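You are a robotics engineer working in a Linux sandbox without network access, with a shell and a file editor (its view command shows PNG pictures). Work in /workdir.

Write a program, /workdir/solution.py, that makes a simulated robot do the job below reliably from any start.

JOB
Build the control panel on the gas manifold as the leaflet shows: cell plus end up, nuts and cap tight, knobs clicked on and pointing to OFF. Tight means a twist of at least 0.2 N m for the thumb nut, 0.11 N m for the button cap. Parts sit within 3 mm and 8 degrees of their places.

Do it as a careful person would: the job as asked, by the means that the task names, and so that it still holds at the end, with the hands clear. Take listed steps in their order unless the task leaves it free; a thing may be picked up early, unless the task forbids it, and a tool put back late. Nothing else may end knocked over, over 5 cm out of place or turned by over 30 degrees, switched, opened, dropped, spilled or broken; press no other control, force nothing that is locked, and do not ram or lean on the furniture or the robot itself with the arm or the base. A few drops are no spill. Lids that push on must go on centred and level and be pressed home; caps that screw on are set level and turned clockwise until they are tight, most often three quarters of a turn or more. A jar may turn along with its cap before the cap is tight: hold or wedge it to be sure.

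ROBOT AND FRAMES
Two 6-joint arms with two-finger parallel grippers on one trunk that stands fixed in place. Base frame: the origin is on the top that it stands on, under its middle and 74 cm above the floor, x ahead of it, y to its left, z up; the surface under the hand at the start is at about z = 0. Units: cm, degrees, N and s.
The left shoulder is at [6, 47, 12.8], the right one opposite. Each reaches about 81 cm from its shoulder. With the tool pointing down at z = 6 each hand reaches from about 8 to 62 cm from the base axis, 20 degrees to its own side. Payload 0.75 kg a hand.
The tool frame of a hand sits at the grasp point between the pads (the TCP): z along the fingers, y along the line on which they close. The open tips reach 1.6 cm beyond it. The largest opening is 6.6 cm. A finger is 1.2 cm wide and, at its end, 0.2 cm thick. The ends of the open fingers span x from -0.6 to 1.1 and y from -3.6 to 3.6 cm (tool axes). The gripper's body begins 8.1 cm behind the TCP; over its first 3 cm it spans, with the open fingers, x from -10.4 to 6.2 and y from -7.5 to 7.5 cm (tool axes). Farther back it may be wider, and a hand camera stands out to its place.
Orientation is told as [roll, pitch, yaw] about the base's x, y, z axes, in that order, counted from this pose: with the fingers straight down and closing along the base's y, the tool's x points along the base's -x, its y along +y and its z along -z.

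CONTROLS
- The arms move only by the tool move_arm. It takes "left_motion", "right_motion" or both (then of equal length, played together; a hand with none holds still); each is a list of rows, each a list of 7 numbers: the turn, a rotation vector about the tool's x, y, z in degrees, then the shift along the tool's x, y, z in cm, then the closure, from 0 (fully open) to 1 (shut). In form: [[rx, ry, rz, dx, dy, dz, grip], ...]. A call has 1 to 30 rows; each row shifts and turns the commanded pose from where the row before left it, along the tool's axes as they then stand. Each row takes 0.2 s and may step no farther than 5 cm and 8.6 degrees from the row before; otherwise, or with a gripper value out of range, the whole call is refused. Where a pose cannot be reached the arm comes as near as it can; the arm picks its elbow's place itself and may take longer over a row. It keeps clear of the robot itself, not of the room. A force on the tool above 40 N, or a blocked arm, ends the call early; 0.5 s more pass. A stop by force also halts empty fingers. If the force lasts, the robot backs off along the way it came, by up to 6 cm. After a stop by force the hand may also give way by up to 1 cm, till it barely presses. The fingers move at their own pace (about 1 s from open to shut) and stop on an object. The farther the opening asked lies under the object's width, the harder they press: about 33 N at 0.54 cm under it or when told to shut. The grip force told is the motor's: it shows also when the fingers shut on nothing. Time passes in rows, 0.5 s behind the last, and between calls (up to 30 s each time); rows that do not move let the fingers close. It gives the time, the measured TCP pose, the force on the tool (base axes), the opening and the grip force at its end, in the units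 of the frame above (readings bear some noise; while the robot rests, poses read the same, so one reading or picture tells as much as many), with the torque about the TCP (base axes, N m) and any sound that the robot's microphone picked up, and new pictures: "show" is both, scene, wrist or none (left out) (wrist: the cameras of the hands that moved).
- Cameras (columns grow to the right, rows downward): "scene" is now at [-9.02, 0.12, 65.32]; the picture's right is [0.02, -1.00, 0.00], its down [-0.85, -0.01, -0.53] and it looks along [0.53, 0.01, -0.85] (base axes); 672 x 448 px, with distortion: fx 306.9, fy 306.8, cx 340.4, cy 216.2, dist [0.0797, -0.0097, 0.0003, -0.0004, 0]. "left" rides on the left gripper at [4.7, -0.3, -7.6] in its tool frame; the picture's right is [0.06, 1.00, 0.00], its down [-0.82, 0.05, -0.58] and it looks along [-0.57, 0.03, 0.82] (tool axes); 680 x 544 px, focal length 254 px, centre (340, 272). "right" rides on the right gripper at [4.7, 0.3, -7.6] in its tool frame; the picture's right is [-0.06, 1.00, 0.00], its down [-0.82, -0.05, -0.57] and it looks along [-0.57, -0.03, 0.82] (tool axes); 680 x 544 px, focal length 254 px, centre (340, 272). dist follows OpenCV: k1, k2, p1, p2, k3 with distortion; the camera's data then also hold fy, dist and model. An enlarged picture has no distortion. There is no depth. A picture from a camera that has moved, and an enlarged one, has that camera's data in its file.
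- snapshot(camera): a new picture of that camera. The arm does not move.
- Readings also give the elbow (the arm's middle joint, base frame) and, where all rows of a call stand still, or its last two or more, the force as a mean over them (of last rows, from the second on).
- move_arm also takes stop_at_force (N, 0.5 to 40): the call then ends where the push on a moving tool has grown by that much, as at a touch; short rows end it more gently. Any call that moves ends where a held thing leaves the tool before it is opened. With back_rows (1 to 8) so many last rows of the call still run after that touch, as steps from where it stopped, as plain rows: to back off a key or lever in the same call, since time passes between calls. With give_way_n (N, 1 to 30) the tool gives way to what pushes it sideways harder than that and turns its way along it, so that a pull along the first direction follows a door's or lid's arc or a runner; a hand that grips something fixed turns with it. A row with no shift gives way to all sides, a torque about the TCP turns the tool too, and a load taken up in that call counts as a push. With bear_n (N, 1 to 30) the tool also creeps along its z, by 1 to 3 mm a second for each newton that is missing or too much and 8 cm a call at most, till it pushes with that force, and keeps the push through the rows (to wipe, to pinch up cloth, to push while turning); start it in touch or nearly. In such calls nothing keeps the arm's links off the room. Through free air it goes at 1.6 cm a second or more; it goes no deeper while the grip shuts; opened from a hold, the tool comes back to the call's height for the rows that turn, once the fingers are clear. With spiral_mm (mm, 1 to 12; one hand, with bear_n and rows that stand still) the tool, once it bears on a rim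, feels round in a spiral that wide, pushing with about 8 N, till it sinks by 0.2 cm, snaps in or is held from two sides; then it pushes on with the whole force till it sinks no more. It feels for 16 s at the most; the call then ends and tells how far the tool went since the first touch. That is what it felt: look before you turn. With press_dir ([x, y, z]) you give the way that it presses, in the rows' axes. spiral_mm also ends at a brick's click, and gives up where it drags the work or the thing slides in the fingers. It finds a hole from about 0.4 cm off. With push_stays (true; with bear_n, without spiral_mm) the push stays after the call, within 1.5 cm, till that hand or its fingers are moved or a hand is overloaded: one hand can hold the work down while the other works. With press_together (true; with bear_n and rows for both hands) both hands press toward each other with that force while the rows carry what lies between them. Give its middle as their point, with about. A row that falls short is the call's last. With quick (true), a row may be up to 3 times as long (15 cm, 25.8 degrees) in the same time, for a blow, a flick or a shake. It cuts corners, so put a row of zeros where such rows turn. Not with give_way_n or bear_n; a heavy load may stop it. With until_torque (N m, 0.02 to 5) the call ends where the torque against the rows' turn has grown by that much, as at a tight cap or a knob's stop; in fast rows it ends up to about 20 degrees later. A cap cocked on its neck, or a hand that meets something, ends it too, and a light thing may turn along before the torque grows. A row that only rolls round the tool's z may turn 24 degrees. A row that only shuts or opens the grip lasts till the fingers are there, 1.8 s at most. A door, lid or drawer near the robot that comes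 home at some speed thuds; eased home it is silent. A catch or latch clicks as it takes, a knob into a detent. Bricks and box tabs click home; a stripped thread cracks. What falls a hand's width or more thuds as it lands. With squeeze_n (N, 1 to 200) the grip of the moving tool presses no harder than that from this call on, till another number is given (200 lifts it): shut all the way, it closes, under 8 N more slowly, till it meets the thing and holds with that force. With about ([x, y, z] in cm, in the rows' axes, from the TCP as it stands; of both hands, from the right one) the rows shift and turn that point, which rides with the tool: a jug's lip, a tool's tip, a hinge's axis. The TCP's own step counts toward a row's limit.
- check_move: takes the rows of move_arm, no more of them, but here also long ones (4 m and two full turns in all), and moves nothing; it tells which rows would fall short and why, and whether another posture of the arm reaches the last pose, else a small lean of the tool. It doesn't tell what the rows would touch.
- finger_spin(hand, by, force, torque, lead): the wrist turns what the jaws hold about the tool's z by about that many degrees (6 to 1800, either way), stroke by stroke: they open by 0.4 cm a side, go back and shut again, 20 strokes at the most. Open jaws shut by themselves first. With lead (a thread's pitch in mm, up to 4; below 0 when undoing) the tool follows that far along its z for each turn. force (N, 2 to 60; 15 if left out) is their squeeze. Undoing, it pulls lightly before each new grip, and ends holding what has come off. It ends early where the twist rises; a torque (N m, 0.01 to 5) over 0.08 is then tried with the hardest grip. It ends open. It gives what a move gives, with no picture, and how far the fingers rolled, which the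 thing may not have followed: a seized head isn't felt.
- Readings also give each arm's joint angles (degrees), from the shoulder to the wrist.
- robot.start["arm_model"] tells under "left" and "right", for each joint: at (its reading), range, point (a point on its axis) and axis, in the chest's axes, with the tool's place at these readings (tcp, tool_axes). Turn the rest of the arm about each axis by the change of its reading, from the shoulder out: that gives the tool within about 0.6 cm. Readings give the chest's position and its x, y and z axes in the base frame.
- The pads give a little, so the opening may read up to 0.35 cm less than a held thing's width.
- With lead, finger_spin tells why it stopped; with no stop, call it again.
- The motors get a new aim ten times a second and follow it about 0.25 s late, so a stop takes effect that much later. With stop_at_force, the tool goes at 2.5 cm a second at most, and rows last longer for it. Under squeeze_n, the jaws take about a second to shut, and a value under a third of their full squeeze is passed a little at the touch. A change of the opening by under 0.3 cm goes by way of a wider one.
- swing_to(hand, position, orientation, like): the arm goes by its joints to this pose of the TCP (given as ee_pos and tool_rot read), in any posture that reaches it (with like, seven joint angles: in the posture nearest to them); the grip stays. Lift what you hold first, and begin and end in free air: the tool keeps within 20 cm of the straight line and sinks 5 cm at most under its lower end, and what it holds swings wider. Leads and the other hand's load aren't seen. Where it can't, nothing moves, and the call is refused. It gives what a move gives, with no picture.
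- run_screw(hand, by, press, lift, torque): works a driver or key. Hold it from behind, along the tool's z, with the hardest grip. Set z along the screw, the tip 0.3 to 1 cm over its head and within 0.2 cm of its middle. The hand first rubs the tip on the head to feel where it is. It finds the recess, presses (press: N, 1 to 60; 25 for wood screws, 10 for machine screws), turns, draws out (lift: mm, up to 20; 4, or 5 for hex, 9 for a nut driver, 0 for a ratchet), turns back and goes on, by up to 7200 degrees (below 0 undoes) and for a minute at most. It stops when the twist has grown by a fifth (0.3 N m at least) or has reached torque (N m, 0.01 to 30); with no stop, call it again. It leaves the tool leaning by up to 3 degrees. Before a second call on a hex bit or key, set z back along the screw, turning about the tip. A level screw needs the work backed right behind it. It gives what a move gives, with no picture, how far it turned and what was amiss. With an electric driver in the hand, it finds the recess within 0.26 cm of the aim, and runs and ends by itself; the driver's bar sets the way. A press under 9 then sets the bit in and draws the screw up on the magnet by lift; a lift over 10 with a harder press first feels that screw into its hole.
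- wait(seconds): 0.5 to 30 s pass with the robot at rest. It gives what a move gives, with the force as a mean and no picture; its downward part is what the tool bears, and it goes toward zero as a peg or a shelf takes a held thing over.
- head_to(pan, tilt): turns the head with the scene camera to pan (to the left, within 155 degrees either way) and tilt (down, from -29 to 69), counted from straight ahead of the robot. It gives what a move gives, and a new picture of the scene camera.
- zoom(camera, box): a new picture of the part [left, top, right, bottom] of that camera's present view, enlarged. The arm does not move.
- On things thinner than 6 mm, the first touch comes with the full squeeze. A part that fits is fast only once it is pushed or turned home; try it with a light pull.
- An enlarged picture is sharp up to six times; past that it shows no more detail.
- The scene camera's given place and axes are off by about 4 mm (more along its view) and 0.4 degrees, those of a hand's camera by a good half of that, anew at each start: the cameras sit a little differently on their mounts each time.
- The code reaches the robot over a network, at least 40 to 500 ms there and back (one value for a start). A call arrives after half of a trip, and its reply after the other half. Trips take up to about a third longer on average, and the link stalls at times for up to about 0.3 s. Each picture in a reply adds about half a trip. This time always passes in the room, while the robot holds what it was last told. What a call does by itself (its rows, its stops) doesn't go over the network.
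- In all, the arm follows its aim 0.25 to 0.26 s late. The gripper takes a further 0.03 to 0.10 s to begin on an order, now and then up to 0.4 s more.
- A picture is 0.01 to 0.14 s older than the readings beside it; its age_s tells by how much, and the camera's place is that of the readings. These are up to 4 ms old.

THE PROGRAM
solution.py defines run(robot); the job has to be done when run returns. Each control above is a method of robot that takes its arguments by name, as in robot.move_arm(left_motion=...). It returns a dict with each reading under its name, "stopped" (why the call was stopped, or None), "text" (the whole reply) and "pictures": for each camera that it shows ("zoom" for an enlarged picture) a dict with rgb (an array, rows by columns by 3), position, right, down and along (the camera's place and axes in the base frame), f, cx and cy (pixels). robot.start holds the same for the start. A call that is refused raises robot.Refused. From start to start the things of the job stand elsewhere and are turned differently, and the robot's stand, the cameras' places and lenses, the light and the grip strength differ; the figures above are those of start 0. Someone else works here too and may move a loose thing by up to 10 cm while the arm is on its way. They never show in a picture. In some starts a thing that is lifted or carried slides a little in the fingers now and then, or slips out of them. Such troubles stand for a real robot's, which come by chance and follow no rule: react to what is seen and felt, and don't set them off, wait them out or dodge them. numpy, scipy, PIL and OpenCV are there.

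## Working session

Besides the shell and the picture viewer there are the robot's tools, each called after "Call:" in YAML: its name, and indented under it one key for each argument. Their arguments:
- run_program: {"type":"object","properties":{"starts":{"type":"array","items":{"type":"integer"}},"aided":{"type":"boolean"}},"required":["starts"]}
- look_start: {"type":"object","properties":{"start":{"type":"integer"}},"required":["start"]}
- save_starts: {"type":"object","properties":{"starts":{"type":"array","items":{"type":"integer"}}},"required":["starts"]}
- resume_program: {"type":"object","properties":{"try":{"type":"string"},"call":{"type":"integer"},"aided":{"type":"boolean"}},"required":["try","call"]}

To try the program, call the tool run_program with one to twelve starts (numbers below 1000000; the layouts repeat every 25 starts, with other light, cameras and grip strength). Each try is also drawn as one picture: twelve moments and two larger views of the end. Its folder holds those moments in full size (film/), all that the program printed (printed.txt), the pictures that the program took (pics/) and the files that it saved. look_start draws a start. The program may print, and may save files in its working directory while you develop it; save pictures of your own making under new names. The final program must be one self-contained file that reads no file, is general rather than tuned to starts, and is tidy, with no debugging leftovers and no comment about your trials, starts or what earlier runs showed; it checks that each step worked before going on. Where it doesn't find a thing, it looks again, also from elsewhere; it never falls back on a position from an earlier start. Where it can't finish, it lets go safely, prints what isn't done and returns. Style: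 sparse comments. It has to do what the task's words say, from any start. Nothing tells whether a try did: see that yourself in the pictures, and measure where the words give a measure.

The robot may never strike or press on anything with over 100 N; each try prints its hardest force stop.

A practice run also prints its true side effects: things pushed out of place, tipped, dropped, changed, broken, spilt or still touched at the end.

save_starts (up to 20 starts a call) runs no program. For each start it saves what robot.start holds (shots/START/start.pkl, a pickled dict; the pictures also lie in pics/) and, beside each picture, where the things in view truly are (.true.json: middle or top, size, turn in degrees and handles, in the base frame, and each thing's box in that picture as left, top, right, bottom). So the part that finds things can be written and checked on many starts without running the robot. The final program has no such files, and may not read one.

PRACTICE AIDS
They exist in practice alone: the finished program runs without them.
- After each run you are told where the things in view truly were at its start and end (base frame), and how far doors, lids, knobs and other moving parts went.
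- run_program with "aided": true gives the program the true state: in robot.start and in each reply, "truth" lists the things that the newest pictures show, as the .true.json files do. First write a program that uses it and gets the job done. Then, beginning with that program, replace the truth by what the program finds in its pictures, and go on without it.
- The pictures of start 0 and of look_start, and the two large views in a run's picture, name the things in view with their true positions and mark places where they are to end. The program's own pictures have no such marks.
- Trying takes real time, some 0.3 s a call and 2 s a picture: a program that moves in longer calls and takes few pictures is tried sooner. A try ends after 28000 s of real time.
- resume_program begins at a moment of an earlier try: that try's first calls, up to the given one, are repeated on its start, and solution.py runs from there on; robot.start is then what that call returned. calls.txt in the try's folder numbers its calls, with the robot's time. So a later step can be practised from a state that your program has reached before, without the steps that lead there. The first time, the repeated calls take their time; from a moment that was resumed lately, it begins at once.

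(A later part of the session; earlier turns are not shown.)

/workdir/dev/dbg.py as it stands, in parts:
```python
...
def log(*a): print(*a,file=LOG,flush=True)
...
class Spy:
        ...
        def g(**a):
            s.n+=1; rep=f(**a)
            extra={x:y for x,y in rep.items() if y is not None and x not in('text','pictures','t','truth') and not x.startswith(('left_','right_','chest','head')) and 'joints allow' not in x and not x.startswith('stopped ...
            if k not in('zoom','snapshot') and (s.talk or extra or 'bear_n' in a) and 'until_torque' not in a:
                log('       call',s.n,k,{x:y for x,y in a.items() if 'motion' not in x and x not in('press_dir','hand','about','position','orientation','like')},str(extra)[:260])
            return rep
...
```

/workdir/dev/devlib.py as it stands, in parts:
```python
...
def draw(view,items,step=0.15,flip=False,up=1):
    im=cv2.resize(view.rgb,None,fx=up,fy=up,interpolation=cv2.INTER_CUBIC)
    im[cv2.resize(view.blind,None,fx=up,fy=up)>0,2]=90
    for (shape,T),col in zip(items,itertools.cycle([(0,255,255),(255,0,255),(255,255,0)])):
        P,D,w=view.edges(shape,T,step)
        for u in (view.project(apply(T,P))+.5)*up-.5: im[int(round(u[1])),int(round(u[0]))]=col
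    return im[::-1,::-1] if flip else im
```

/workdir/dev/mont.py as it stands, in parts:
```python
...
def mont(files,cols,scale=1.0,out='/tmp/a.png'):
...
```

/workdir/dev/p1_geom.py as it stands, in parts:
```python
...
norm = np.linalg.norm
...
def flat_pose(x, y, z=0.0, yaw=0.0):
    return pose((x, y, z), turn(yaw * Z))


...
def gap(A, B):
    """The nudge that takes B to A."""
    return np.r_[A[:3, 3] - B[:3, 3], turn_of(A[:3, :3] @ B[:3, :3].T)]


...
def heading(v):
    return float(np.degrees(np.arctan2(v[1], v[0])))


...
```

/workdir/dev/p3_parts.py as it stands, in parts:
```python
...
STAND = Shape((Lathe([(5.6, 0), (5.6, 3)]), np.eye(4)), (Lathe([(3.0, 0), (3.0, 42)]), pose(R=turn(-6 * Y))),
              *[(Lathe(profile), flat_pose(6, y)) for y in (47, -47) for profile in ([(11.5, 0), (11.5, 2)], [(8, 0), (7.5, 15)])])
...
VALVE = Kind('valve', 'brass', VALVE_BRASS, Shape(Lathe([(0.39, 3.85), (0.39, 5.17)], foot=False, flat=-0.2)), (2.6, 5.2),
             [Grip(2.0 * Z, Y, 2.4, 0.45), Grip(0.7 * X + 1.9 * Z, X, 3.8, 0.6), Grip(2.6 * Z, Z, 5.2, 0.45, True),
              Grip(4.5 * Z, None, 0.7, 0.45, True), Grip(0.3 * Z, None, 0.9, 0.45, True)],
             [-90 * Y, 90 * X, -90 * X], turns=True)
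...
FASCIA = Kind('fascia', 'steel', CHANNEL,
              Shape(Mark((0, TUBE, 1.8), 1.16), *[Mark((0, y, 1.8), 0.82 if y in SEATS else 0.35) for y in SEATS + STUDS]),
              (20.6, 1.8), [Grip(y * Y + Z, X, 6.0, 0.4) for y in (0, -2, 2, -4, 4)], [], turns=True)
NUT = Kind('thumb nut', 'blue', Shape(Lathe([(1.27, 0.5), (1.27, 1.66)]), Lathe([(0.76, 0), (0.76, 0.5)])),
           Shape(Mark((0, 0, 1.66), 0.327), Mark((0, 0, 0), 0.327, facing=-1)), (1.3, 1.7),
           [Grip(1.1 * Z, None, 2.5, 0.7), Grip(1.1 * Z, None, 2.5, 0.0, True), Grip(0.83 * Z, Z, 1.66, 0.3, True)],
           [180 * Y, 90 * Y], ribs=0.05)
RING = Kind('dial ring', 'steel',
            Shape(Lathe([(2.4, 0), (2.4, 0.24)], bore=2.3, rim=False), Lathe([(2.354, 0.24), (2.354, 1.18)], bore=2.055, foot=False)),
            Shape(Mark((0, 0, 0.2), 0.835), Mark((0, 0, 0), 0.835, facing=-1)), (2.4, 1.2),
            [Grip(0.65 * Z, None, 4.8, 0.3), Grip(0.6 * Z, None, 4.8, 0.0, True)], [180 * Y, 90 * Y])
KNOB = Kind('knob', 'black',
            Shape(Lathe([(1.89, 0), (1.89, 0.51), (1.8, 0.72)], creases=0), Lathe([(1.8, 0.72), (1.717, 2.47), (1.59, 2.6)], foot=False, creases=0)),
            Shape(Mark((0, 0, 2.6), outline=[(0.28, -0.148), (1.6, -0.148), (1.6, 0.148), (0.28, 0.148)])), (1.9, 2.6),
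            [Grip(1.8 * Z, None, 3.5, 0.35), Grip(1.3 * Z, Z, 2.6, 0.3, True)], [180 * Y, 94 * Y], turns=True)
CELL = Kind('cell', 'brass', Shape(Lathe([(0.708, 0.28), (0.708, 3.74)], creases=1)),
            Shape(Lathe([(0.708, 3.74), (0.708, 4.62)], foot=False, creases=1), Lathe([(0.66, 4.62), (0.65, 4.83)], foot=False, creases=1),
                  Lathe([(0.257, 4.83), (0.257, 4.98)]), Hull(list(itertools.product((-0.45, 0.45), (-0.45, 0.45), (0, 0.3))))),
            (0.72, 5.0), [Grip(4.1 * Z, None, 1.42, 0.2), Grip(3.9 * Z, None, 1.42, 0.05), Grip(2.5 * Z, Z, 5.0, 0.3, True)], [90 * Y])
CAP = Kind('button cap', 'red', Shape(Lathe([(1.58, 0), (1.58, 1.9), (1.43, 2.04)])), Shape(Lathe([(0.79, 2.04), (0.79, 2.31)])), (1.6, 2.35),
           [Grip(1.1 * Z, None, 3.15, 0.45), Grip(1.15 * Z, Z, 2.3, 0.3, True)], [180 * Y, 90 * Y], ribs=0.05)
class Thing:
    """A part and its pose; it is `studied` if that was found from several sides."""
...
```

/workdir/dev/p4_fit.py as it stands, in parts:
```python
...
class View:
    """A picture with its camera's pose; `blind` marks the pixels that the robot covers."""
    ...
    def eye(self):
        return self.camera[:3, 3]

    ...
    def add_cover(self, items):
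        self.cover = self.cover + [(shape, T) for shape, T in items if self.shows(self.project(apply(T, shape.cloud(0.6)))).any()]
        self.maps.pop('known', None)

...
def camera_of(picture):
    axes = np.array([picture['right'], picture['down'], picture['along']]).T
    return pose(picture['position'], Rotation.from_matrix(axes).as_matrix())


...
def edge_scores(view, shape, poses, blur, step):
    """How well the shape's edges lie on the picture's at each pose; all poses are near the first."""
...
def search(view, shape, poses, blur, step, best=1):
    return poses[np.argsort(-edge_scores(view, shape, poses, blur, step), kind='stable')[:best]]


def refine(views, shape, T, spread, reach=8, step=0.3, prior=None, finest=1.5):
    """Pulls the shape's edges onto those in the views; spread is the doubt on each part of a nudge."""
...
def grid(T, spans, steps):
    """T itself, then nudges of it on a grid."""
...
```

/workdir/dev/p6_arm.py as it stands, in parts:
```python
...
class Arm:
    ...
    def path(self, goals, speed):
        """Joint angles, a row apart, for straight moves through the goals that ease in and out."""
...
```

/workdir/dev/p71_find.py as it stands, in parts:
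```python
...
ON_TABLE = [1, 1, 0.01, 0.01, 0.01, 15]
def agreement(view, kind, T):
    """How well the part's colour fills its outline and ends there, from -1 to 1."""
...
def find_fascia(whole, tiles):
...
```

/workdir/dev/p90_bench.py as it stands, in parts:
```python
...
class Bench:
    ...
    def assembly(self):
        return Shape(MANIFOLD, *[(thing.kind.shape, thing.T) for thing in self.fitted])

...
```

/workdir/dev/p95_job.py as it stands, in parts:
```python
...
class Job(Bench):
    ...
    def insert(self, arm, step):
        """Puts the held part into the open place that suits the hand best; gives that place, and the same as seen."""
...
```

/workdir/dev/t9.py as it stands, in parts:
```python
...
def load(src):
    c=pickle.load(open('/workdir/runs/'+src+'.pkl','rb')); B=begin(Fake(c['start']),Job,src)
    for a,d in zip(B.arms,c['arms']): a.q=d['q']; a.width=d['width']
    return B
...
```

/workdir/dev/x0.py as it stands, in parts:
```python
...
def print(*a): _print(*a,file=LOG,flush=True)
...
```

```bash
cd /workdir/dev; cat p71_find.py p8_plan.py
```

```text
# ---------------------------------------------------------------- finding things

ON_TABLE = [1, 1, 0.01, 0.01, 0.01, 15]


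def agreement(view, kind, T):
    """How well the part's colour fills its outline and ends there, from -1 to 1."""
    inside = view.silhouette(kind.body, T)
    reach = 2 * int(0.3 * view.scale_at(T[:3, 3])) + 3
    around = cv2.dilate(inside, np.ones((reach, reach), np.uint8)) > inside
    colour, clear = view.colours()[kind.colour], (view.blind | view.silhouette(kind.trim, T)) == 0
    v, u = (index[::7] for index in np.nonzero(clear & (inside > 0)))
    if len(u) < 4:
        return 0.0
    front = norm(apply(T, kind.middle) - view.eye) - min(kind.radius, kind.height / 2)
    inside = colour[v, u][~view.hidden(view.eye + front * view.ray(np.c_[u, v]))]
    around = colour[clear & around & ~view.known()]
    return inside.sum() / max(len(inside), len(u) / 3) - around.sum() / (len(around) + 20)


def read_pointer(view, T):
    """The knob's pose, turned to where its white line is."""
    a, r = np.meshgrid(np.radians(np.arange(360)), np.linspace(0.45, 1.35, 10), indexing='ij')
    P = np.stack([r * np.cos(a), r * np.sin(a), np.full(a.shape, KNOB.height)], -1)
    light = cv2.remap(view.tones, view.project(apply(T, P)).astype(np.float32), None, cv2.INTER_LINEAR)[..., 0]
    light = ndimage.gaussian_filter1d(light.mean(1), 4, mode='wrap')
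    return T @ flat_pose(0, 0, 0, light.argmax()) if light.max() > 1.5 * np.median(light) else T


def settle(view, kind, T, spread, reach=0.45, prior=None):
    """Fits a part near T; reach is in cm."""
    scale = view.scale_at(T[:3, 3])
    if kind is KNOB:
        T = read_pointer(view, refine([view], KNOB.body, T, spread, max(3, reach * scale), 5 / scale, prior).T)
        reach, prior = reach / 2, None if prior is None else pose(prior[:3, 3], swing(T[:3, 2], prior[:3, 2]) @ T[:3, :3])
    return refine([view], kind.shape, T, spread, max(3, reach * scale), np.clip(5 / scale, 0.08, 0.25), prior, max(1.5, kind.ribs * scale))


def identify(view, kind, guesses, span, spread=ON_TABLE):
    """The best fit of a part among guesses of its pose, each of which may be `span` off."""
    scale = view.scale_at(guesses[0][:3, 3])
    blur = float(np.clip(round(0.3 * scale), 3, 12))
    step = 0.6 * blur / scale
    leads = []
    for T in guesses:
        poses = grid(T, [span, span, 0, 0, 0, 0], [step, step, 1, 1, 1, 1])
        scores = edge_scores(view, kind.shape, poses, blur, max(0.3, kind.radius / 20))
        leads.append((scores.max(), poses[scores.argmax()]))
    leads = sorted(leads, key=lambda lead: -lead[0])[:16]
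    leads = sorted(leads, key=lambda lead: -lead[0] * (0.3 + agreement(view, kind, lead[1])))[:5]
    fits = [settle(view, kind, T, spread) for _, T in leads]
    return max((Thing(kind, f.T, f.share + agreement(view, kind, f.T) - 0.2 * (f.T[2, 2] < 0.9)) for f in fits), key=lambda thing: thing.score)


def resting_poses(kind, x, y):
    return [flat_pose(x, y, 0, yaw) @ rest for rest in kind.rests
            for yaw in (range(0, 360, 15) if kind is VALVE or abs(rest[2, 2]) < 0.9 else [0])]


def seeds(view, kind):
    """Places on the table where the picture shows a patch of the part's colour and size."""
    cell = 0.3
    P = np.stack(np.meshgrid(np.arange(-4, 76, cell), np.arange(-66, 62, cell), [min(kind.height / 2, 1.6)], indexing='ij'), -1)[:, :, 0]
    uv = view.project(P)
    colour = view.colours()[kind.colour] * ~view.known()
    colour = cv2.remap(colour, uv.astype(np.float32), None, cv2.INTER_LINEAR)
    size = min(kind.radius, 1.3 if kind is VALVE else 9) / cell
    patch = cv2.GaussianBlur(colour, (0, 0), 0.6 * size) - cv2.GaussianBlur(colour, (0, 0), 1.8 * size)
    peaks = (patch == ndimage.maximum_filter(patch, int(2.2 * size) | 1)) & (patch > 0.09)
    return P[peaks & view.shows(uv, 6)]


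def find_parts(views, kinds):
    """All parts of these kinds that lie on the table in the views, the clearest first."""
    places = [(kind, p) for view in views for kind in kinds for p in seeds(view, kind)]
    things, tried = [], []
    for kind, p in places:
        if any(kind is other and norm(p - q) < 1.2 for other, q in tried):
            continue
        tried.append((kind, p))
        view = max(views, key=lambda v: np.min([v.project(p), v.size - v.project(p)]))
        things.append(identify(view, kind, resting_poses(kind, *p[:2]), 1.5))
    found = []
    for thing in sorted(things, key=lambda thing: -thing.score):
        if thing.score > 1.1 and all(norm(thing.middle - other.middle) > 2.4 for other in found):
            found.append(thing)
    return found


def patches(view, kind):
    """The pixels at the middle of the largest unexplained patches of the part's colour and size."""
    mask = ndimage.binary_opening((view.colours()[kind.colour] > 0.5) & ~view.known(), iterations=2)
    _, _, stats, centres = cv2.connectedComponentsWithStats(mask.astype(np.uint8))
    sizes = [area / (view.scale_at(view.on_level(uv, 2)) ** 2) for area, uv in zip(stats[:, 4], centres)]
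    full = 3 * kind.radius * max(kind.radius, kind.height / 2)
    return [centres[i] for i in np.argsort(sizes)[::-1] if i and 0.1 * full < sizes[i] < 2 * full][:3]


def attitudes(spins):
    """Rotations about 15 degrees apart, with so many spins about z for each direction of z."""
    k = np.arange(180)
    angles = [(137.5 * i, np.degrees(np.arccos(1 - i / 89.5)), 360 * j / spins) for i in k for j in range(spins)]
    return Rotation.from_euler('ZYZ', angles, degrees=True).as_matrix()


def best_shift(views, kind, T, spans, step):
    """The best match of the part's edges in all views among shifts of T, with its score."""
    poses = grid(T, [*spans, 0, 0, 0], [step] * 6)
    blur = float(np.clip(round(step * views[0].scale_at(T[:3, 3])), 3, 12))
    scores = sum(edge_scores(view, kind.shape, poses, blur, max(0.3, kind.radius / 12)) for view in views)
    return scores.max(), poses[scores.argmax()]


def coloured(views, kind, P, blur):
    """How surely all views show the part's colour at the points; blur is in cm."""
    sigma = blur * views[0].scale_at(P.reshape(-1, 3).mean(0))
    masks = [cv2.GaussianBlur(view.colours()[kind.colour] * (view.blind == 0), (0, 0), sigma) for view in views]
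    return np.prod([view.sample(mask, P) + 0.05 for view, mask in zip(views, masks)], 0)


def rough_poses(views, kind, near):
    """Scored guesses of a part's pose near a point."""
    if kind is FASCIA:
        leads = [best_shift(views, kind, flat_pose(*near[:2], 3.5, yaw), [7, 7, 3.6], 0.5) for yaw in range(-30, 31, 3)]
        return leads + [(score, T @ flat_pose(0, 0, 0, 180)) for score, T in leads]
    body = kind.body.cloud(0.35)
    body, core, middle = body - body.mean(0), body.mean(0), flat_pose(*near[:2], 4.5)
    P = grid(middle, [4.5, 4.5, 4, 0, 0, 0], [0.25] * 6)[:, :3, 3]
    unknown = np.mean([view.sample(~view.known(), P) for view in views], 0)
    centres = [P[(coloured(views, kind, P, 0.6 * min(kind.radius, 1.5)) * (0.5 + unknown)).argmax()]]
    if kind is RING:
        centres.append(apply(best_shift(views, kind, middle, [4.5] * 3, 0.3)[1], core))
    turns, leads = attitudes(24 if kind is VALVE else 1), []
    for centre in centres:
        filled = coloured(views, kind, centre + body @ turns.transpose(0, 2, 1), 0.2) @ (body ** 2).sum(1)
        leads += [best_shift(views, kind, pose(centre - R @ core, R), [0.61] * 3, 0.3) for R in turns[np.argsort(-filled)[:180]]]
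    return leads


def find_anyhow(views, kind, near):
    """A part that lies in any way near a point, from views of several sides."""
    scale, things = views[0].scale_at(near), []
    for _, T in sorted(rough_poses(views, kind, near), key=lambda lead: -lead[0])[:16]:
        fit = refine(views, kind.body if kind is KNOB else kind.shape, T, [1, 1, 1, 15, 15, 15],
                     max(8, 0.45 * scale), 0.15, finest=max(1.5, 0.08 * scale))
        thing = Thing(kind, read_pointer(views[0], fit.T) if kind is KNOB else fit.T, studied=True)
        if fit.share > 0.55 and thing.floor > -0.5:
            thing.score = fit.share + np.mean([agreement(view, kind, fit.T) for view in views])
        things.append(thing)
    return max(things, key=lambda thing: thing.score)


def find_fixed(view, shape, T, spans):
    guess = search(view, shape, grid(T, [*spans[:2], 0, 0, 0, spans[2]], [0.5, 0.5, 1, 1, 1, 1.5]), 2.5, 0.8)[0]
    return refine([view], shape, guess, [2, 2, 0.01, 0.01, 0.01, 3], reach=3)


def find_fascia(whole, tiles):
    poses = np.concatenate([grid(flat_pose(24, 0, 0, yaw), [20, 24, 0, 0, 0, 0], [0.6, 1.2, 1, 1, 1, 1]) for yaw in range(-45, 46, 2)])
    fits = [refine(tiles, FASCIA.shape, T @ flat_pose(0, 0, 0, yaw), ON_TABLE, reach=10)
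            for T in search(whole, FASCIA.body, poses, 2.5, 1.5, best=30)[::6] for yaw in (0, 180)]
    best = max(fits, key=lambda fit: fit.share)
    return Thing(FASCIA, best.T, best.share)


# ---------------------------------------------------------------- planning

STOPS = ((22, 0), (28, 22), (28, -22))


class Terrain:
    """The heights of all that stands on the table, widened by several margins."""

    CELL, CORNER, SIZE = 0.2, np.array([-20.0, -90.0]), np.array([560, 900])
    MARGINS = (0.2, 0.4, 0.8, 1.4)

    def __init__(self, items, base=None):
        self.height = np.zeros(self.SIZE, np.float32) if base is None else base.height.copy()
        for shape, T in items:
            P = apply(T, shape.cloud(0.2))
            np.maximum.at(self.height, self.cells(P), P[:, 2])
        sizes = [2 * round(m / self.CELL) + 1 for m in self.MARGINS]
        self.maps = [cv2.dilate(self.height, cv2.getStructuringElement(cv2.MORPH_ELLIPSE, (k, k))) for k in sizes]

    def cells(self, P):
        ij = np.clip(((P[..., :2] - self.CORNER) / self.CELL).astype(int), 0, self.SIZE - 1)
        return ij[..., 0], ij[..., 1]

    def room(self, poses, points, above):
        """For each pose, the widest margin that keeps the points free, or zero."""
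        found = []
        for chunk in np.array_split(poses, len(poses) // 500 + 1):
            P = apply_each(chunk, points)
            cells, z = self.cells(P), P[..., 2] - above
            found.append(np.max([m * (z >= H[cells]).all(1) for m, H in zip(self.MARGINS, self.maps)], 0))
        return np.concatenate(found)

    def hit(self, eye, ray):
        """Where a sight line comes close over something."""
        P = eye + np.outer(np.arange(8, 150, 0.3), ray)
        return P[np.argmax(P[:, 2] < self.maps[1][self.cells(P)] + 1)]

    def free_spot(self, near, radius):
        free = ndimage.distance_transform_edt(self.height < 0.1) * self.CELL
        P = (np.moveaxis(np.indices(self.SIZE), 0, -1) + 0.5) * self.CELL + self.CORNER
        cost = norm(P - near, axis=-1) - 5 * np.minimum(free, radius) + 100 * (P[..., 0] < 8)
        return P.reshape(-1, 2)[cost.argmin()]


@functools.cache
def finger_points(width):
    z, x0, x1, y0, y1 = np.array(FINGER_LEVELS)[::-1].T
    points = []
    for level in (1.6, 1.2, 0.7, 0.1, -0.6, -1.3, -2.1, -2.9, -4, -5.2, -6.6):
        xs = np.linspace(np.interp(level, z, x0), np.interp(level, z, x1), 3 if level > 0 else 5)
        points += [(x, s * (width / 2 + np.interp(level, z, y)), level) for x in xs for y in (y0, y1) for s in (1, -1)]
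    return np.array(points)


class Grasp:
    """The tool's pose in a part's frame, the width there and the opening on the way in."""

    def __init__(self, T, width, makeshift=False):
        self.T, self.width, self.makeshift = T, width, makeshift
        self.opening = min(OPEN, width + 1.3)


def grasps_for(thing, makeshifts):
    level = heading(thing.T[2]) if abs(thing.T[2, 2]) < 0.95 else 0
    offset = 0 if thing.kind in (NUT, CAP) else 0.15
    found = []
    for grip in thing.kind.grips:
        if grip.makeshift and not makeshifts:
            continue
        lines = turn(np.outer(level + np.arange(0, 360, 15), Z)) @ Y if grip.axis is None else (grip.axis, -grip.axis)
        for y in lines:
            for z in turn(np.outer(np.arange(0, 360, 7.5), y)) @ (X if grip.axis is Z else -Z):
                x = np.cross(y, z)
                T = pose(grip.centre - (1.6 - grip.depth) * z - offset * x, np.c_[x, y, z])
                found.append(Grasp(T, grip.width, grip.makeshift))
    return found


def strain(side, tools):
    """How awkward each pose is for the arm, both as it is and lifted; infinite where it is out of reach."""
    total = 0
    for lift in (0, 4):
        q = inverse(side, shifted(tools, lift * Z))
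        margin = np.minimum(q - LOWER, UPPER - q) - (2, 2, 3, 4, 4, 12)
        total = total + np.where(margin.min(-1) > 0, 0, np.inf) + 0.6 * (np.clip(1 - margin / 18, 0, 1) ** 2).sum(-1)
    return total + 0.1 * (q[..., 5] / 100) ** 2


def grasp_costs(terrain, T, grasps, lean_cost):
    """The cost of each grasp on a part at T, for the left and the right hand."""
    tools = T @ np.array([g.T for g in grasps])
    lean = np.degrees(np.arccos(np.clip(-tools[:, 2, 2], -1, 1)))
    costs = np.full((2, len(grasps)), np.inf)
    able = np.flatnonzero((lean < 58) & (np.abs(tools[:, 2, 1]) < 0.6))
    if len(able):
        costs[:, able] = [strain(side, tools[able]) for side in ('left', 'right')]
    costs += lean_cost * (lean / 30) ** 2 + 20 * tools[:, 2, 1] ** 2
    openings = np.array([g.opening for g in grasps])
    for opening in set(openings):
        able = np.flatnonzero(np.isfinite(costs).any(0) & (openings == opening))
        if len(able):
            room = terrain.room(tools[able], finger_points(opening), 0.15)
            palm = terrain.room(tools[able], PALM.cloud(2.0), 0.5)
            costs[:, able] += np.where((room > 0) & (palm > 0.5), 0.8 / room.clip(0.1) + 1.5 / palm.clip(0.1) - 1.6, np.inf)
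    return costs


def table_poses(terrain, thing, places):
    """Poses for the part in free spots near the places: upright, as it lies, and on its side if it is upside down."""
    kind, rests = thing.kind, [np.eye(4)]
    if not thing.upright:
        rests.append(kind.laid(thing.T[:3, :3]))
    if thing.T[2, 2] < -0.3:
        rests += [kind.rests[-1] @ flat_pose(0, 0, 0, spin) for spin in range(0, 360, 90)]
    spots = [terrain.free_spot(near, kind.radius + 5) for near in places]
    return [flat_pose(*spot, 0, yaw) @ rest for spot in spots for rest in rests for yaw in range(0, 360, 30)]


class Leg:
    """A leg of a part's way: which hand takes it how, and its stop on the table, or None if it goes to a goal."""

    def __init__(self, cost, hand, grasp, stop):
        self.cost, self.hand, self.grasp, self.stop = cost, hand, grasp, stop


def plan(terrain, thing, goals, lean_cost, whim, direct=True, makeshifts=False):
    """The first leg of the best way to one of the goals, by way of the table if need be; None if there is none."""
    grasps = grasps_for(thing, makeshifts)
    makeshift = np.array([grasp.makeshift for grasp in grasps])
    start = grasp_costs(terrain, thing.T, grasps, 0.5) + 2 * makeshift + whim((2, len(grasps)))
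    options, detour = [], 5.0
    if np.isfinite(start).any():
        end = np.min([grasp_costs(terrain, T, grasps, lean_cost) for T in goals], 0) + np.where(makeshift, np.inf, 0)
        options = [(start + end, None)] * direct
        if (not direct or (start + end).min() > detour) and thing.kind is not FASCIA:
            stops = table_poses(terrain, thing, STOPS)
            costs = np.array([grasp_costs(terrain, T, grasps, 0.5) for T in stops])
            to_go = (costs + end).min((1, 2))
            for _ in range(2):
                onward = (costs + 2 * makeshift + (detour + to_go)[:, None, None]).min(0)
                to_go = np.minimum(to_go, (costs + onward).min((1, 2)))
            options += [(start + cost + detour + rest, T) for cost, rest, T in zip(costs, to_go, stops)]
    costs, stop = min(options, key=lambda option: option[0].min(), default=(start, None))
    if not np.isfinite(costs.min()):
        return None if makeshifts else plan(terrain, thing, goals, lean_cost, whim, direct, True)
    hand, index = np.unravel_index(costs.argmin(), costs.shape)
    return Leg(costs.min(), hand, grasps[index], stop)
```

```bash
cd /workdir/dev; cat devlib.py t4.py t9.py t3.py mont.py show.sh; ls ../runs/020_start6/pics | head -70 | tr '\n' ' '; ./show.sh 020_start6 0 130 200 | head -40
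```

```text
import pickle, glob, json, sys, os, time
from PIL import Image
from mont import mont
HERE=os.path.dirname(os.path.abspath(__file__))
for _f in sorted(glob.glob(HERE+'/p[0-9]*.py')): exec(compile(open(_f).read(),_f,'exec'))
np.set_printoptions(precision=2, suppress=True, linewidth=220)
def draw(view,items,step=0.15,flip=False,up=1):
    im=cv2.resize(view.rgb,None,fx=up,fy=up,interpolation=cv2.INTER_CUBIC)
    im[cv2.resize(view.blind,None,fx=up,fy=up)>0,2]=90
    for (shape,T),col in zip(items,itertools.cycle([(0,255,255),(255,0,255),(255,255,0)])):
        P,D,w=view.edges(shape,T,step)
        for u in (view.project(apply(T,P))+.5)*up-.5: im[int(round(u[1])),int(round(u[0]))]=col
    return im[::-1,::-1] if flip else im
from devlib import *
def ld(run,n):
    tag,d,Ts=pickle.load(open(f'../runs/{run}/n%03d.pkl'%n,'rb')); v=View(dict(rgb=d['rgb'],f=d['f'],cx=d['c'][0],cy=d['c'][1]),d['camera']); v.__dict__.update(d); return v,Ts
if __name__=='__main__':
  ims=[]
  for n in(5,12,19,28,22,23):
    v,Ts=ld('012_start2',n); g=(255*(v.rgb/255.)**.6).astype(np.uint8)[::-1,::-1]; ims.append(g[60:500,120:560])
  mont(ims,3,1)
from devlib import *
exec(open('dbg.py').read().replace("open('log.txt','w')","sys.stdout").replace('KEEP=True','KEEP=False'))
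class Fake:
    Refused=Exception
    def __init__(s,start): s.start=start
def load(src):
    c=pickle.load(open('/workdir/runs/'+src+'.pkl','rb')); B=begin(Fake(c['start']),Job,src)
    for a,d in zip(B.arms,c['arms']): a.q=d['q']; a.width=d['width']
    return B
if __name__=='__main__':
    B=load('018_start11/ck_105'); arm=B.arms[1]; print(arm.tool[:3,3],arm.q)
    th=[t for t in B.loose if t.kind is VALVE and abs(t.middle[1]+10.6)<1][0]; step=STEPS[0]
    leg=plan(B.terrain(th),th,B.manifold@np.array(B.open_places(step)),1.5,lambda s:np.zeros(s))
    goal=arm.raised(th.T@leg.grasp.T,6.5); print(goal,arm.joints_for(goal),arm.joints_for(th.T@leg.grasp.T))
    for h in(0,2,4,8): T=arm.raised(goal,h); print(h,arm.joints_for(T),B.terrain().room(T[None],finger_points(3.7),1),B.terrain().room(T[None],PALM.cloud(2.),1.5))
from t2 import *
def scene(D):
    whole=View(D['scene']); tiles=[View(t) for t in D['tiles']]; mat=mat_colour(D['scene'])
    for v in [whole]+tiles: v.mat=mat
    t=time.time(); f=find_fixed(whole,MANIFOLD,flat_pose(36,0),(11,10,9)); M=f.T; furn=[(MANIFOLD,M),(STAND,np.eye(4))]
    for sh,T,sp in((LEAFLET,flat_pose(15.5,5),(5,6,9)),(CARTON,flat_pose(25.5,-43),(6,8,12)),(BOARD,flat_pose(-8.3,-30.7),(4,4,6)),(BLOCK,flat_pose(9,-28),(4,4,6))):
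        f=find_fixed(whole,sh,M@T,sp); furn.append((sh,f.T)); pass
    fa=find_fascia(whole,tiles); print('fascia',fa.T[:2,3],round(heading(fa.T[:,0])),round(fa.score,2),time.time()-t)
    [v.add_cover(furn+[(FASCIA.shape,fa.T)]) for v in tiles]; th=find_parts(tiles,[VALVE,NUT,RING,KNOB,CELL,CAP]); print(time.time()-t)
    return whole,tiles,furn,fa,th
if __name__=='__main__':
  ims=[]
  for st in(2,5,13):
    D=pickle.load(open(f'../runs/011_start{st}/D.pkl','rb')); whole,tiles,furn,fa,th=scene(D); tr=things_of(st)
    for x in th:
        o=min(tr,key=lambda o:norm(o.middle-x.middle)); d=gap(x.T,o.T)
        print('%s %.1f'%(x.kind.name[-4:],x.score),*(() if o.kind is x.kind and norm(d[:2])<2.5 else ('??',x.middle.round())),end='|')
    print()
    for v in tiles: v.cover=[]
    if st!=13: ims+=[draw(tiles[k],furn[:1]+furn[2:]+[(x.kind.shape,x.T) for x in th+[fa]],step=.25) for k in(0,1)]

import sys, numpy as np
from PIL import Image, ImageDraw
def mont(files,cols,scale=1.0,out='/tmp/a.png'):
    ims=[Image.open(f).convert('RGB') if isinstance(f,str) else Image.fromarray(f) for f in files]
    w=int(max(i.width for i in ims)*scale);h=int(max(i.height for i in ims)*scale)
    rows=(len(ims)+cols-1)//cols
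    M=Image.new('RGB',(w*cols,h*rows))
    for k,i in enumerate(ims):
        i=i.resize((int(i.width*scale),int(i.height*scale)),Image.LANCZOS)
        if isinstance(files[k],str): ImageDraw.Draw(i).text((3,3),files[k].split('/')[-1],fill=(255,255,0))
        M.paste(i,(k%cols*w,k//cols*h))
    M.save(out)
if __name__=='__main__':
    mont(sys.argv[3:],int(sys.argv[1]),float(sys.argv[2]))
#!/bin/bash
# show.sh run_start from to [width]
awk -v a=$2 -v b=$3 '{t=$1+0; if(t>0) on=(t>=a && t<=b); if(on) print}' /workdir/runs/$1/log.txt | grep -v -E "^ck|stops so far': [^,]*(, the hardest at [0-9]* N')?}$" | awk '!/locate/ || !s[$1]++' | cut -c1-${4:-165}
000_left.json 000_left.png 000_right.json 000_right.png 000_scene.json 000_scene.png 006_scene.json 006_scene.png 007_scene.json 007_scene.png 008_zoom.json 008_zoom.png 011_zoom.json 011_zoom.png 013_zoom.json 013_zoom.png 016_zoom.json 016_zoom.png 018_zoom.json 018_zoom.png 021_zoom.json 021_zoom.png 023_zoom.json 023_zoom.png 026_zoom.json 026_zoom.png 027_zoom.json 027_zoom.png 033_zoom.json 033_zoom.png 035_zoom.json 035_zoom.png 038_zoom.json 038_zoom.png 040_zoom.json 040_zoom.png 043_zoom.json 043_zoom.png 045_zoom.json 045_zoom.png 048_zoom.json 048_zoom.png 052_zoom.json 052_zoom.png 053_zoom.json 053_zoom.png 054_zoom.json 054_zoom.png 055_zoom.json 055_zoom.png 056_scene.json 056_scene.png 057_zoom.json 057_zoom.png 059_zoom.json 059_zoom.png 060_zoom.json 060_zoom.png 061_zoom.json 061_zoom.png 063_left.json 063_left.png 066_left.json 066_left.png 068_left.json 068_left.png 071_left.json 071_left.png 073_left.json 073_left.png   43.4     calibrated left True 7 [ 1.26 -0.47  0.74 -3.34  1.1  -2.43]
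  83.9     calibrated right True 7 [ 1.02  0.25  0.47 -1.32 -1.85  3.19]
   LOOSE [('nut', 38, -21, 1.9), ('nut', 51, -27, 1.9), ('cap', 45, 3, 1.8), ('knob', 45, 36, 1.8), ('knob', 54, 40, 1.8), ('knob', 14, 23, 1.8), ('knob', 46, 50, 1.8), ('valve', 7, -29, 1.7), ('ring'
```

```bash
cd /workdir/dev; cat > t13.py <<'E'
from t9 import *
def pic(run,name):
    j=json.load(open(f'../runs/{run}/pics/{name}.json')); j['rgb']=np.array(Image.open(f'../runs/{run}/pics/{name}.png').convert('RGB')); return j
if __name__=='__main__':
    run='020_start6'
    print(sorted(glob.glob(f'../runs/{run}/ck_*'))[:20]); print(open(f'../runs/{run}/pics/056_scene.json').read())
E
python3 t13.py
```

```text
['../runs/020_start6/ck_1003.pkl', '../runs/020_start6/ck_1034.pkl', '../runs/020_start6/ck_108.pkl', '../runs/020_start6/ck_1152.pkl', '../runs/020_start6/ck_1235.pkl', '../runs/020_start6/ck_1318.pkl', '../runs/020_start6/ck_136.pkl', '../runs/020_start6/ck_1401.pkl', '../runs/020_start6/ck_1484.pkl', '../runs/020_start6/ck_1567.pkl', '../runs/020_start6/ck_1650.pkl', '../runs/020_start6/ck_166.pkl', '../runs/020_start6/ck_1733.pkl', '../runs/020_start6/ck_198.pkl', '../runs/020_start6/ck_235.pkl', '../runs/020_start6/ck_257.pkl', '../runs/020_start6/ck_280.pkl', '../runs/020_start6/ck_311.pkl', '../runs/020_start6/ck_348.pkl', '../runs/020_start6/ck_452.pkl']
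{"position": [-8.91, -0.09, 65.43], "right": [-0.0122, -0.9999, 0.0], "down": [-0.8368, 0.0102, -0.5474], "along": [0.5474, -0.0067, -0.8368], "f": 337.7, "cx": 340.4, "cy": 216.2, "fy": 337.6, "dist": [0.0797, -0.0097, 0.0003, -0.0004, 0], "model": "radial", "age_s": 0.051}
```

```bash
cd /workdir/dev; cat > t14.py <<'E'
from t13 import *
run='020_start6'; B=load(run+'/ck_108')
def sv(name):
    p=pic(run,name); v=View(p,B.scene_error@camera_of(p)); v.mat=B.mat; return v
whole=sv('056_scene'); tiles=[sv('%03d_zoom'%n) for n in range(52,56)]
for view in tiles: view.add_cover([(STAND, np.eye(4)), (B.assembly(), B.manifold)] + B.furniture)
poses = np.concatenate([grid(flat_pose(24, 0, 0, yaw), [20, 24, 0, 0, 0, 0], [0.6, 1.2, 1, 1, 1, 1]) for yaw in range(-45, 46, 2)])
sc=edge_scores(whole,FASCIA.body,poses,2.5,1.5); o=np.argsort(-sc)
for i in o[:30:3]: print(poses[i][:2,3],heading(poses[i][:,0]),sc[i])
T=flat_pose(25.8,2.8,0,1); print(edge_scores(whole,FASCIA.body,np.array([poses[0],T]),2.5,1.5))
for yaw in(0,180):
    f=refine(tiles,FASCIA.shape,T@flat_pose(0,0,0,yaw),ON_TABLE,reach=10); print(f.T[:2,3],heading(f.T[:,0]),f.share)
fa=find_fascia(whole,tiles); print(fa.T[:2,3],heading(fa.T[:,0]),fa.score,B.manifold[:2,3])
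mont([draw(whole,[(FASCIA.shape,fa.T)],.5),tiles[2].rgb],2,1)
E
python3 t14.py
```

```text
[25.8  1.2] 1.0 18.871077273413533
[25.8  0. ] 1.0 17.236150249163625
[25.8 -2.4] 1.0 16.499994447268545
[25.8 -4.8] 1.0 15.417451348132454
[25.8  1.2] 3.0000000000000004 14.503880472481251
[25.8  3.6] 3.0000000000000004 13.95721899271011
[25.8  0. ] 3.0000000000000004 13.51042210344458
[ 25.8 -10.8] 1.0 12.90642164875608
[25.8  4.8] 3.0000000000000004 12.56966211553663
[25.8 -3.6] 3.0000000000000004 12.216007963195445
[-0.15 21.48]
[25.59  2.96] 1.4057993193829672 0.9217195419560729
[25.59  2.96] -178.59559358839337 0.8004505350103248
[25.56  4.6 ] -178.60350410032274 0.5199221645663454 [35.04  5.14]
```

View /tmp/a.png

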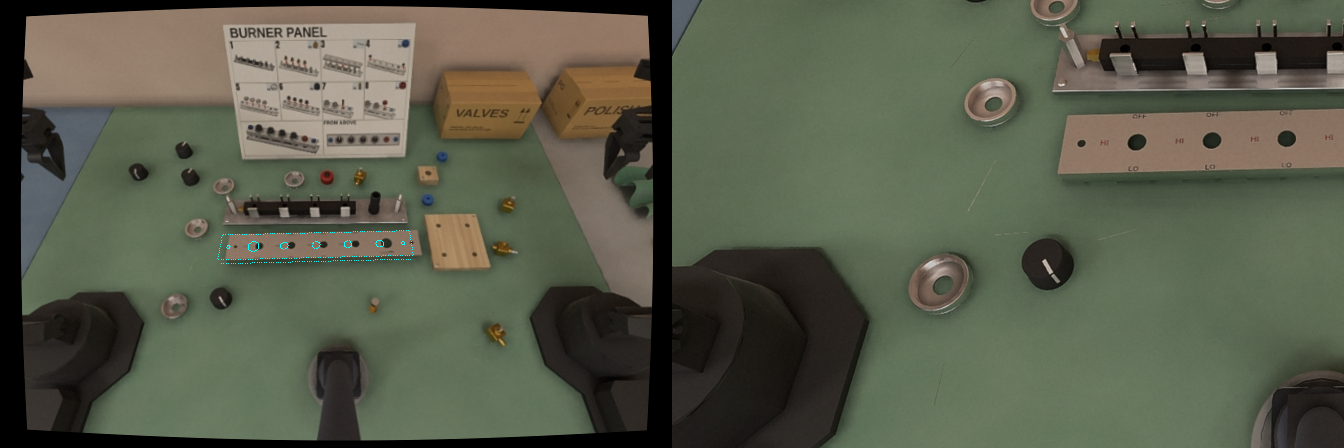

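```bash
cd /workdir/dev; cp -r . ../bak2 2>/dev/null; python3 - <<'E'
import re
s=open('p71_find.py').read()
old=s[s.index('def find_fascia'):]
new='''def find_fascia(whole, tiles):
    poses = np.concatenate([grid(flat_pose(24, 0, 0, yaw), [20, 24, 0, 0, 0, 0], [0.6, 0.6, 1, 1, 1, 1]) for yaw in range(-45, 46, 2)])
    fits, tried = [], []
    for T in search(whole, FASCIA.body, poses, 2.5, 1.5, best=600):
        if len(tried) < 8 and all(norm(gap(T, other) / (1, 1.5, 1, 1, 1, 4)) > 1 for other in tried):
            tried.append(T)
            fits += [refine(tiles, FASCIA.shape, T @ flat_pose(0, 0, 0, yaw), ON_TABLE, reach=10) for yaw in (0, 180)]
    best = max(fits, key=lambda fit: fit.share * min(1, fit.count / 200))
    return Thing(FASCIA, best.T, best.share)


'''
open('p71_find.py','w').write(s.replace(old,new))
E
cat > t14.py <<'E'
from t13 import *
import re
for st in range(12):
    run='020_start%d'%st; cks=sorted(int(re.findall(r'ck_(\d+)',f)[0]) for f in glob.glob(f'../runs/{run}/ck_*')); B=load(run+'/ck_%d'%cks[0])
    n=sorted(int(os.path.basename(f)[:3]) for f in glob.glob(f'../runs/{run}/pics/0??_scene.json')); n=[k for k in n if k>30][0]
    def sv(name):
        p=pic(run,name); v=View(p,B.scene_error@camera_of(p)); v.mat=B.mat; return v
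    whole=sv('%03d_scene'%n); tiles=[sv('%03d_zoom'%k) for k in range(n-4,n)]
    for view in tiles: view.add_cover([(STAND, np.eye(4)), (B.assembly(), B.manifold)] + B.furniture)
    t=time.time(); fa=find_fascia(whole,tiles); f=refine(tiles,FASCIA.shape,fa.T,ON_TABLE,3); g=refine(tiles,FASCIA.shape,fa.T@flat_pose(0,0,0,180),ON_TABLE,10)
    print(st,fa.T[:2,3],round(heading(fa.T[:,0])),round(fa.score,2),round(g.share,2),round(f.count),round(time.time()-t,1),[(x.T[:2,3],round(heading(x.T[:,0]))) for x in B.loose if x.kind is FASCIA])
E
python3 t14.py; cat > /tmp/r.py <<'E'
import sys; sys.path.insert(0,'/workdir/dev')
from t4 import *
mont(['../runs/020_start8/n088.jpg','../runs/020_start8/n093.jpg'],2,1)
E
python3 /tmp/r.py; ./show.sh 020_start8 0 5000 150 | grep -E "#0(8[6-9]|9[0-4])"
```

```text
0 [14.41 -3.15] -7 0.87 0.8 533 3.2 [(array([14.41, -3.15]), -7)]
1 [10.06 21.01] -174 0.85 0.76 425 3.1 [(array([10.74, 14.06]), 6)]
2 [17.84  4.57] 0 0.89 0.83 604 3.2 [(array([17.84,  4.57]), 0)]
3 [16.95 -6.78] 2 0.88 0.81 585 3.2 [(array([16.95, -6.78]), 2)]
4 [18.16  3.14] 17 0.98 0.89 673 3.2 [(array([18.16,  3.14]), 17)]
5 [20.07 -5.99] -5 0.91 0.8 763 3.3 [(array([20.07, -5.99]), -5)]
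6 [25.59  2.96] 1 0.92 0.8 1065 3.6 []
7 [16.92 -1.2 ] 8 0.85 0.8 605 3.2 [(array([16.92, -1.2 ]), 8)]
8 [26.96  0.02] 0 0.88 0.8 1275 3.6 [(array([26.96,  0.02]), 0)]
9 [14.57 -5.93] -178 0.9 0.79 568 3.3 [(array([14.57, -5.93]), -178)]
10 [23.28  1.65] 4 0.84 0.76 948 3.6 [(array([23.28,  1.65]), 4)]
11 [22.85  5.63] 4 0.91 0.82 897 3.6 [(array([22.85,  5.63]), 4)]
 872.4 #086 hand 0.86 [ 0.03  0.   -0.03 -0.3   1.96  0.28] 4.68
 876.9 #087 fitted dial ring 0.86 [-0.05 -0.06 -0.02 -0.15 -0.36 -0.01]
 889.7 #088 look dial ring 1.17 [ 0.12 -0.03 -0.06 -0.    0.    1.2 ]
 900.5 #089 scene
 929.6 #090 locate dial ring 1.66 [18.49  4.5   0.77] [ 0.01 -0.01  1.  ] 0.14
 954.6 #093 look dial ring 1.06 [-0.12 -0.23 -0.08  0.   -0.    7.75]
 958.0 #094 look dial ring -0.01 [ 0.33 -0.31 -0.04  0.    0.   -0.02]
```

View /tmp/a.png

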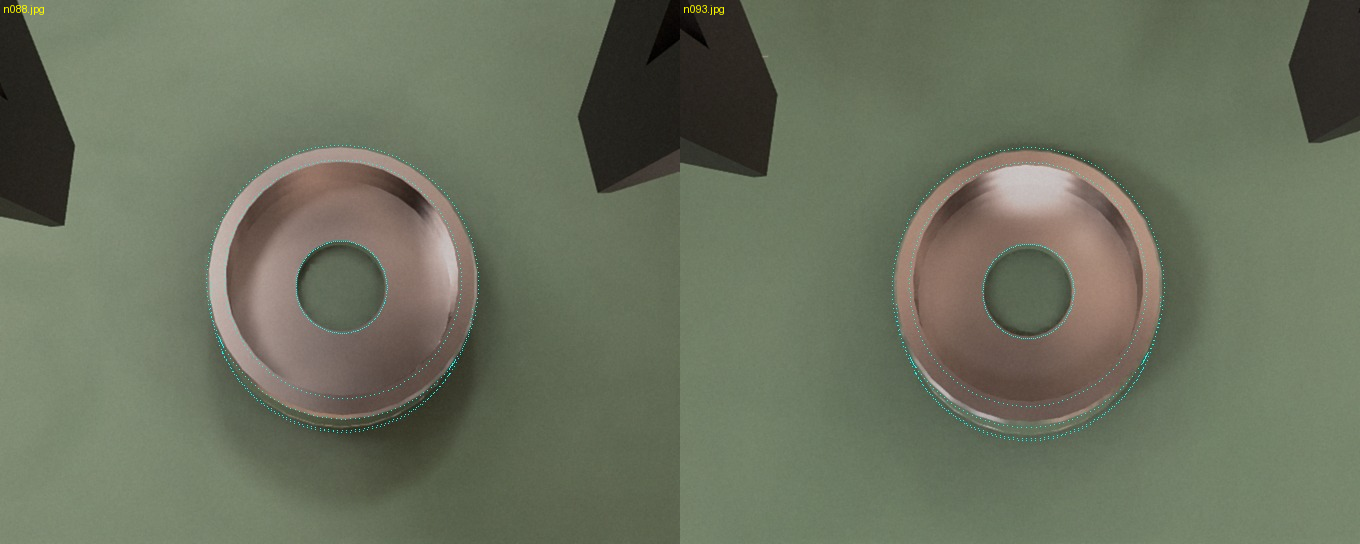

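```bash
cd /workdir/dev; cat > t15.py <<'E'
from t13 import *
import re
st=1
run='020_start%d'%st; cks=sorted(int(re.findall(r'ck_(\d+)',f)[0]) for f in glob.glob(f'../runs/{run}/ck_*')); B=load(run+'/ck_%d'%cks[0])
n=sorted(int(os.path.basename(f)[:3]) for f in glob.glob(f'../runs/{run}/pics/0??_scene.json')); n=[k for k in n if k>30][0]
def sv(name):
    p=pic(run,name); v=View(p,B.scene_error@camera_of(p)); v.mat=B.mat; return v
whole=sv('%03d_scene'%n); tiles=[sv('%03d_zoom'%k) for k in range(n-4,n)]
for view in tiles: view.add_cover([(STAND, np.eye(4)), (B.assembly(), B.manifold)] + B.furniture)
fa=find_fascia(whole,tiles); old=[x.T for x in B.loose if x.kind is FASCIA][0]
for T in(fa.T,old):
    f=refine(tiles,FASCIA.shape,T,ON_TABLE,3); print(f.share,f.count,[agreement(v,FASCIA,T) for v in tiles])
mont([draw(tiles[2],[(FASCIA.shape,fa.T),(FASCIA.shape,old)],.3),draw(whole,[(FASCIA.shape,fa.T),(FASCIA.shape,old)],.5)],2,1)
E
python3 t15.py
```

```text
0.8418079096045198 424.8 [0.0, 0.0, np.float32(0.5886815), np.float32(0.0287382)]
0.8206984667802384 469.6 [0.0, 0.0, np.float32(0.7442953), np.float32(0.7917869)]
```

View /tmp/a.png

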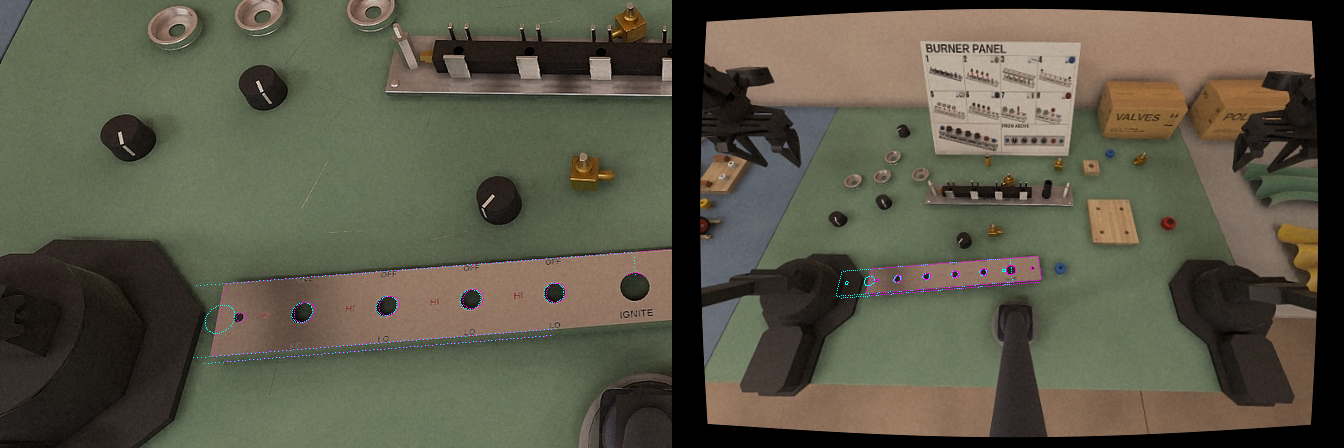

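```bash
cd /workdir/dev; python3 - <<'E'
s=open('p71_find.py').read()
s=s.replace('''    best = max(fits, key=lambda fit: fit.share * min(1, fit.count / 200))
    return Thing(FASCIA, best.T, best.share)
''','''    return max((Thing(FASCIA, fit.T, fit.share + agreement(whole, FASCIA, fit.T)) for fit in fits), key=lambda thing: thing.score)
''')
open('p71_find.py','w').write(s)
E
python3 t14.py
cat > t16.py <<'E'
from t4 import *
import re
# scores of all logged afresh/second looks with different z spreads
KS={k.name:k for k in (VALVE,NUT,RING,KNOB,CELL,CAP,FASCIA)}
rows=[]
for st in range(12):
    run='020_start%d'%st
    for l in open(f'../runs/{run}/log.txt'):
        m=re.match(r'\s*[\d.]+ #(\d+) look (.*?) (-?[\d.]+) \[',l)
        if m: rows.append((run,int(m[1]),m[2],float(m[3])))
for k in KS:
    s=np.array([r[3] for r in rows if r[2]==k]); print(k,len(s),np.percentile(s,[0,2,5,10,25,50,90]).round(2) if len(s) else '')
print([(r[0][9:],r[1],r[2][-4:],r[3]) for r in rows if r[3]<1.35])
pickle.dump(rows,open('/tmp/rows.pkl','wb'))
E
python3 t16.py
```

```text
0 [14.41 -3.15] -7 1.55 0.8 533 4.0 [(array([14.41, -3.15]), -7)]
1 [10.74 14.06] 6 1.52 0.78 470 4.0 [(array([10.74, 14.06]), 6)]
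2 [17.84  4.57] 0 1.55 0.83 604 4.2 [(array([17.84,  4.57]), 0)]
3 [16.95 -6.78] 2 1.54 0.81 585 4.2 [(array([16.95, -6.78]), 2)]
4 [18.16  3.14] 17 1.62 0.89 673 3.9 [(array([18.16,  3.14]), 17)]
5 [20.07 -5.99] -5 1.58 0.8 763 4.0 [(array([20.07, -5.99]), -5)]
6 [25.59  2.96] 1 1.58 0.8 1065 4.1 []
7 [16.92 -1.2 ] 8 1.51 0.8 605 4.1 [(array([16.92, -1.2 ]), 8)]
8 [26.96  0.02] 0 1.54 0.8 1275 4.8 [(array([26.96,  0.02]), 0)]
9 [14.57 -5.93] -178 1.62 0.79 568 3.7 [(array([14.57, -5.93]), -178)]
10 [23.28  1.65] 4 1.48 0.76 948 4.1 [(array([23.28,  1.65]), 4)]
11 [22.85  5.63] 4 1.66 0.82 897 4.2 [(array([22.85,  5.63]), 4)]
valve 148 [0.06 1.36 1.42 1.59 1.68 1.72 1.8 ]
thumb nut 129 [0.   1.26 1.38 1.61 1.73 1.89 1.93]
dial ring 123 [-0.01  1.11  1.29  1.51  1.59  1.63  1.69]
knob 122 [-0.2   1.16  1.34  1.45  1.67  1.72  1.79]
cell 22 [1.38 1.44 1.52 1.58 1.62 1.68 1.79]
button cap 4 [1.76 1.76 1.76 1.76 1.77 1.78 1.79]
fascia 26 [1.75 1.77 1.79 1.8  1.83 1.86 1.88]
[('0', 87, ' nut', -0.0), ('6', 50, 'alve', 0.06), ('6', 56, 'alve', 1.12), ('7', 132, 'knob', 1.08), ('7', 137, 'knob', -0.2), ('7', 149, 'knob', 1.25), ('7', 195, 'knob', 1.32), ('7', 202, 'knob', 1.1), ('8', 88, 'ring', 1.17), ('8', 93, 'ring', 1.06), ('8', 94, 'ring', -0.01), ('8', 97, 'ring', 1.3), ('9', 89, ' nut', 1.31), ('9', 90, ' nut', 1.27), ('9', 118, ' nut', 1.2), ('9', 119, ' nut', 1.24), ('9', 166, 'ring', 1.29), ('9', 171, 'ring', 1.2), ('9', 172, 'ring', 1.17), ('9', 180, 'knob', 1.25), ('10', 5, 'ring', 0.59), ('11', 152, 'knob', 1.34)]
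```

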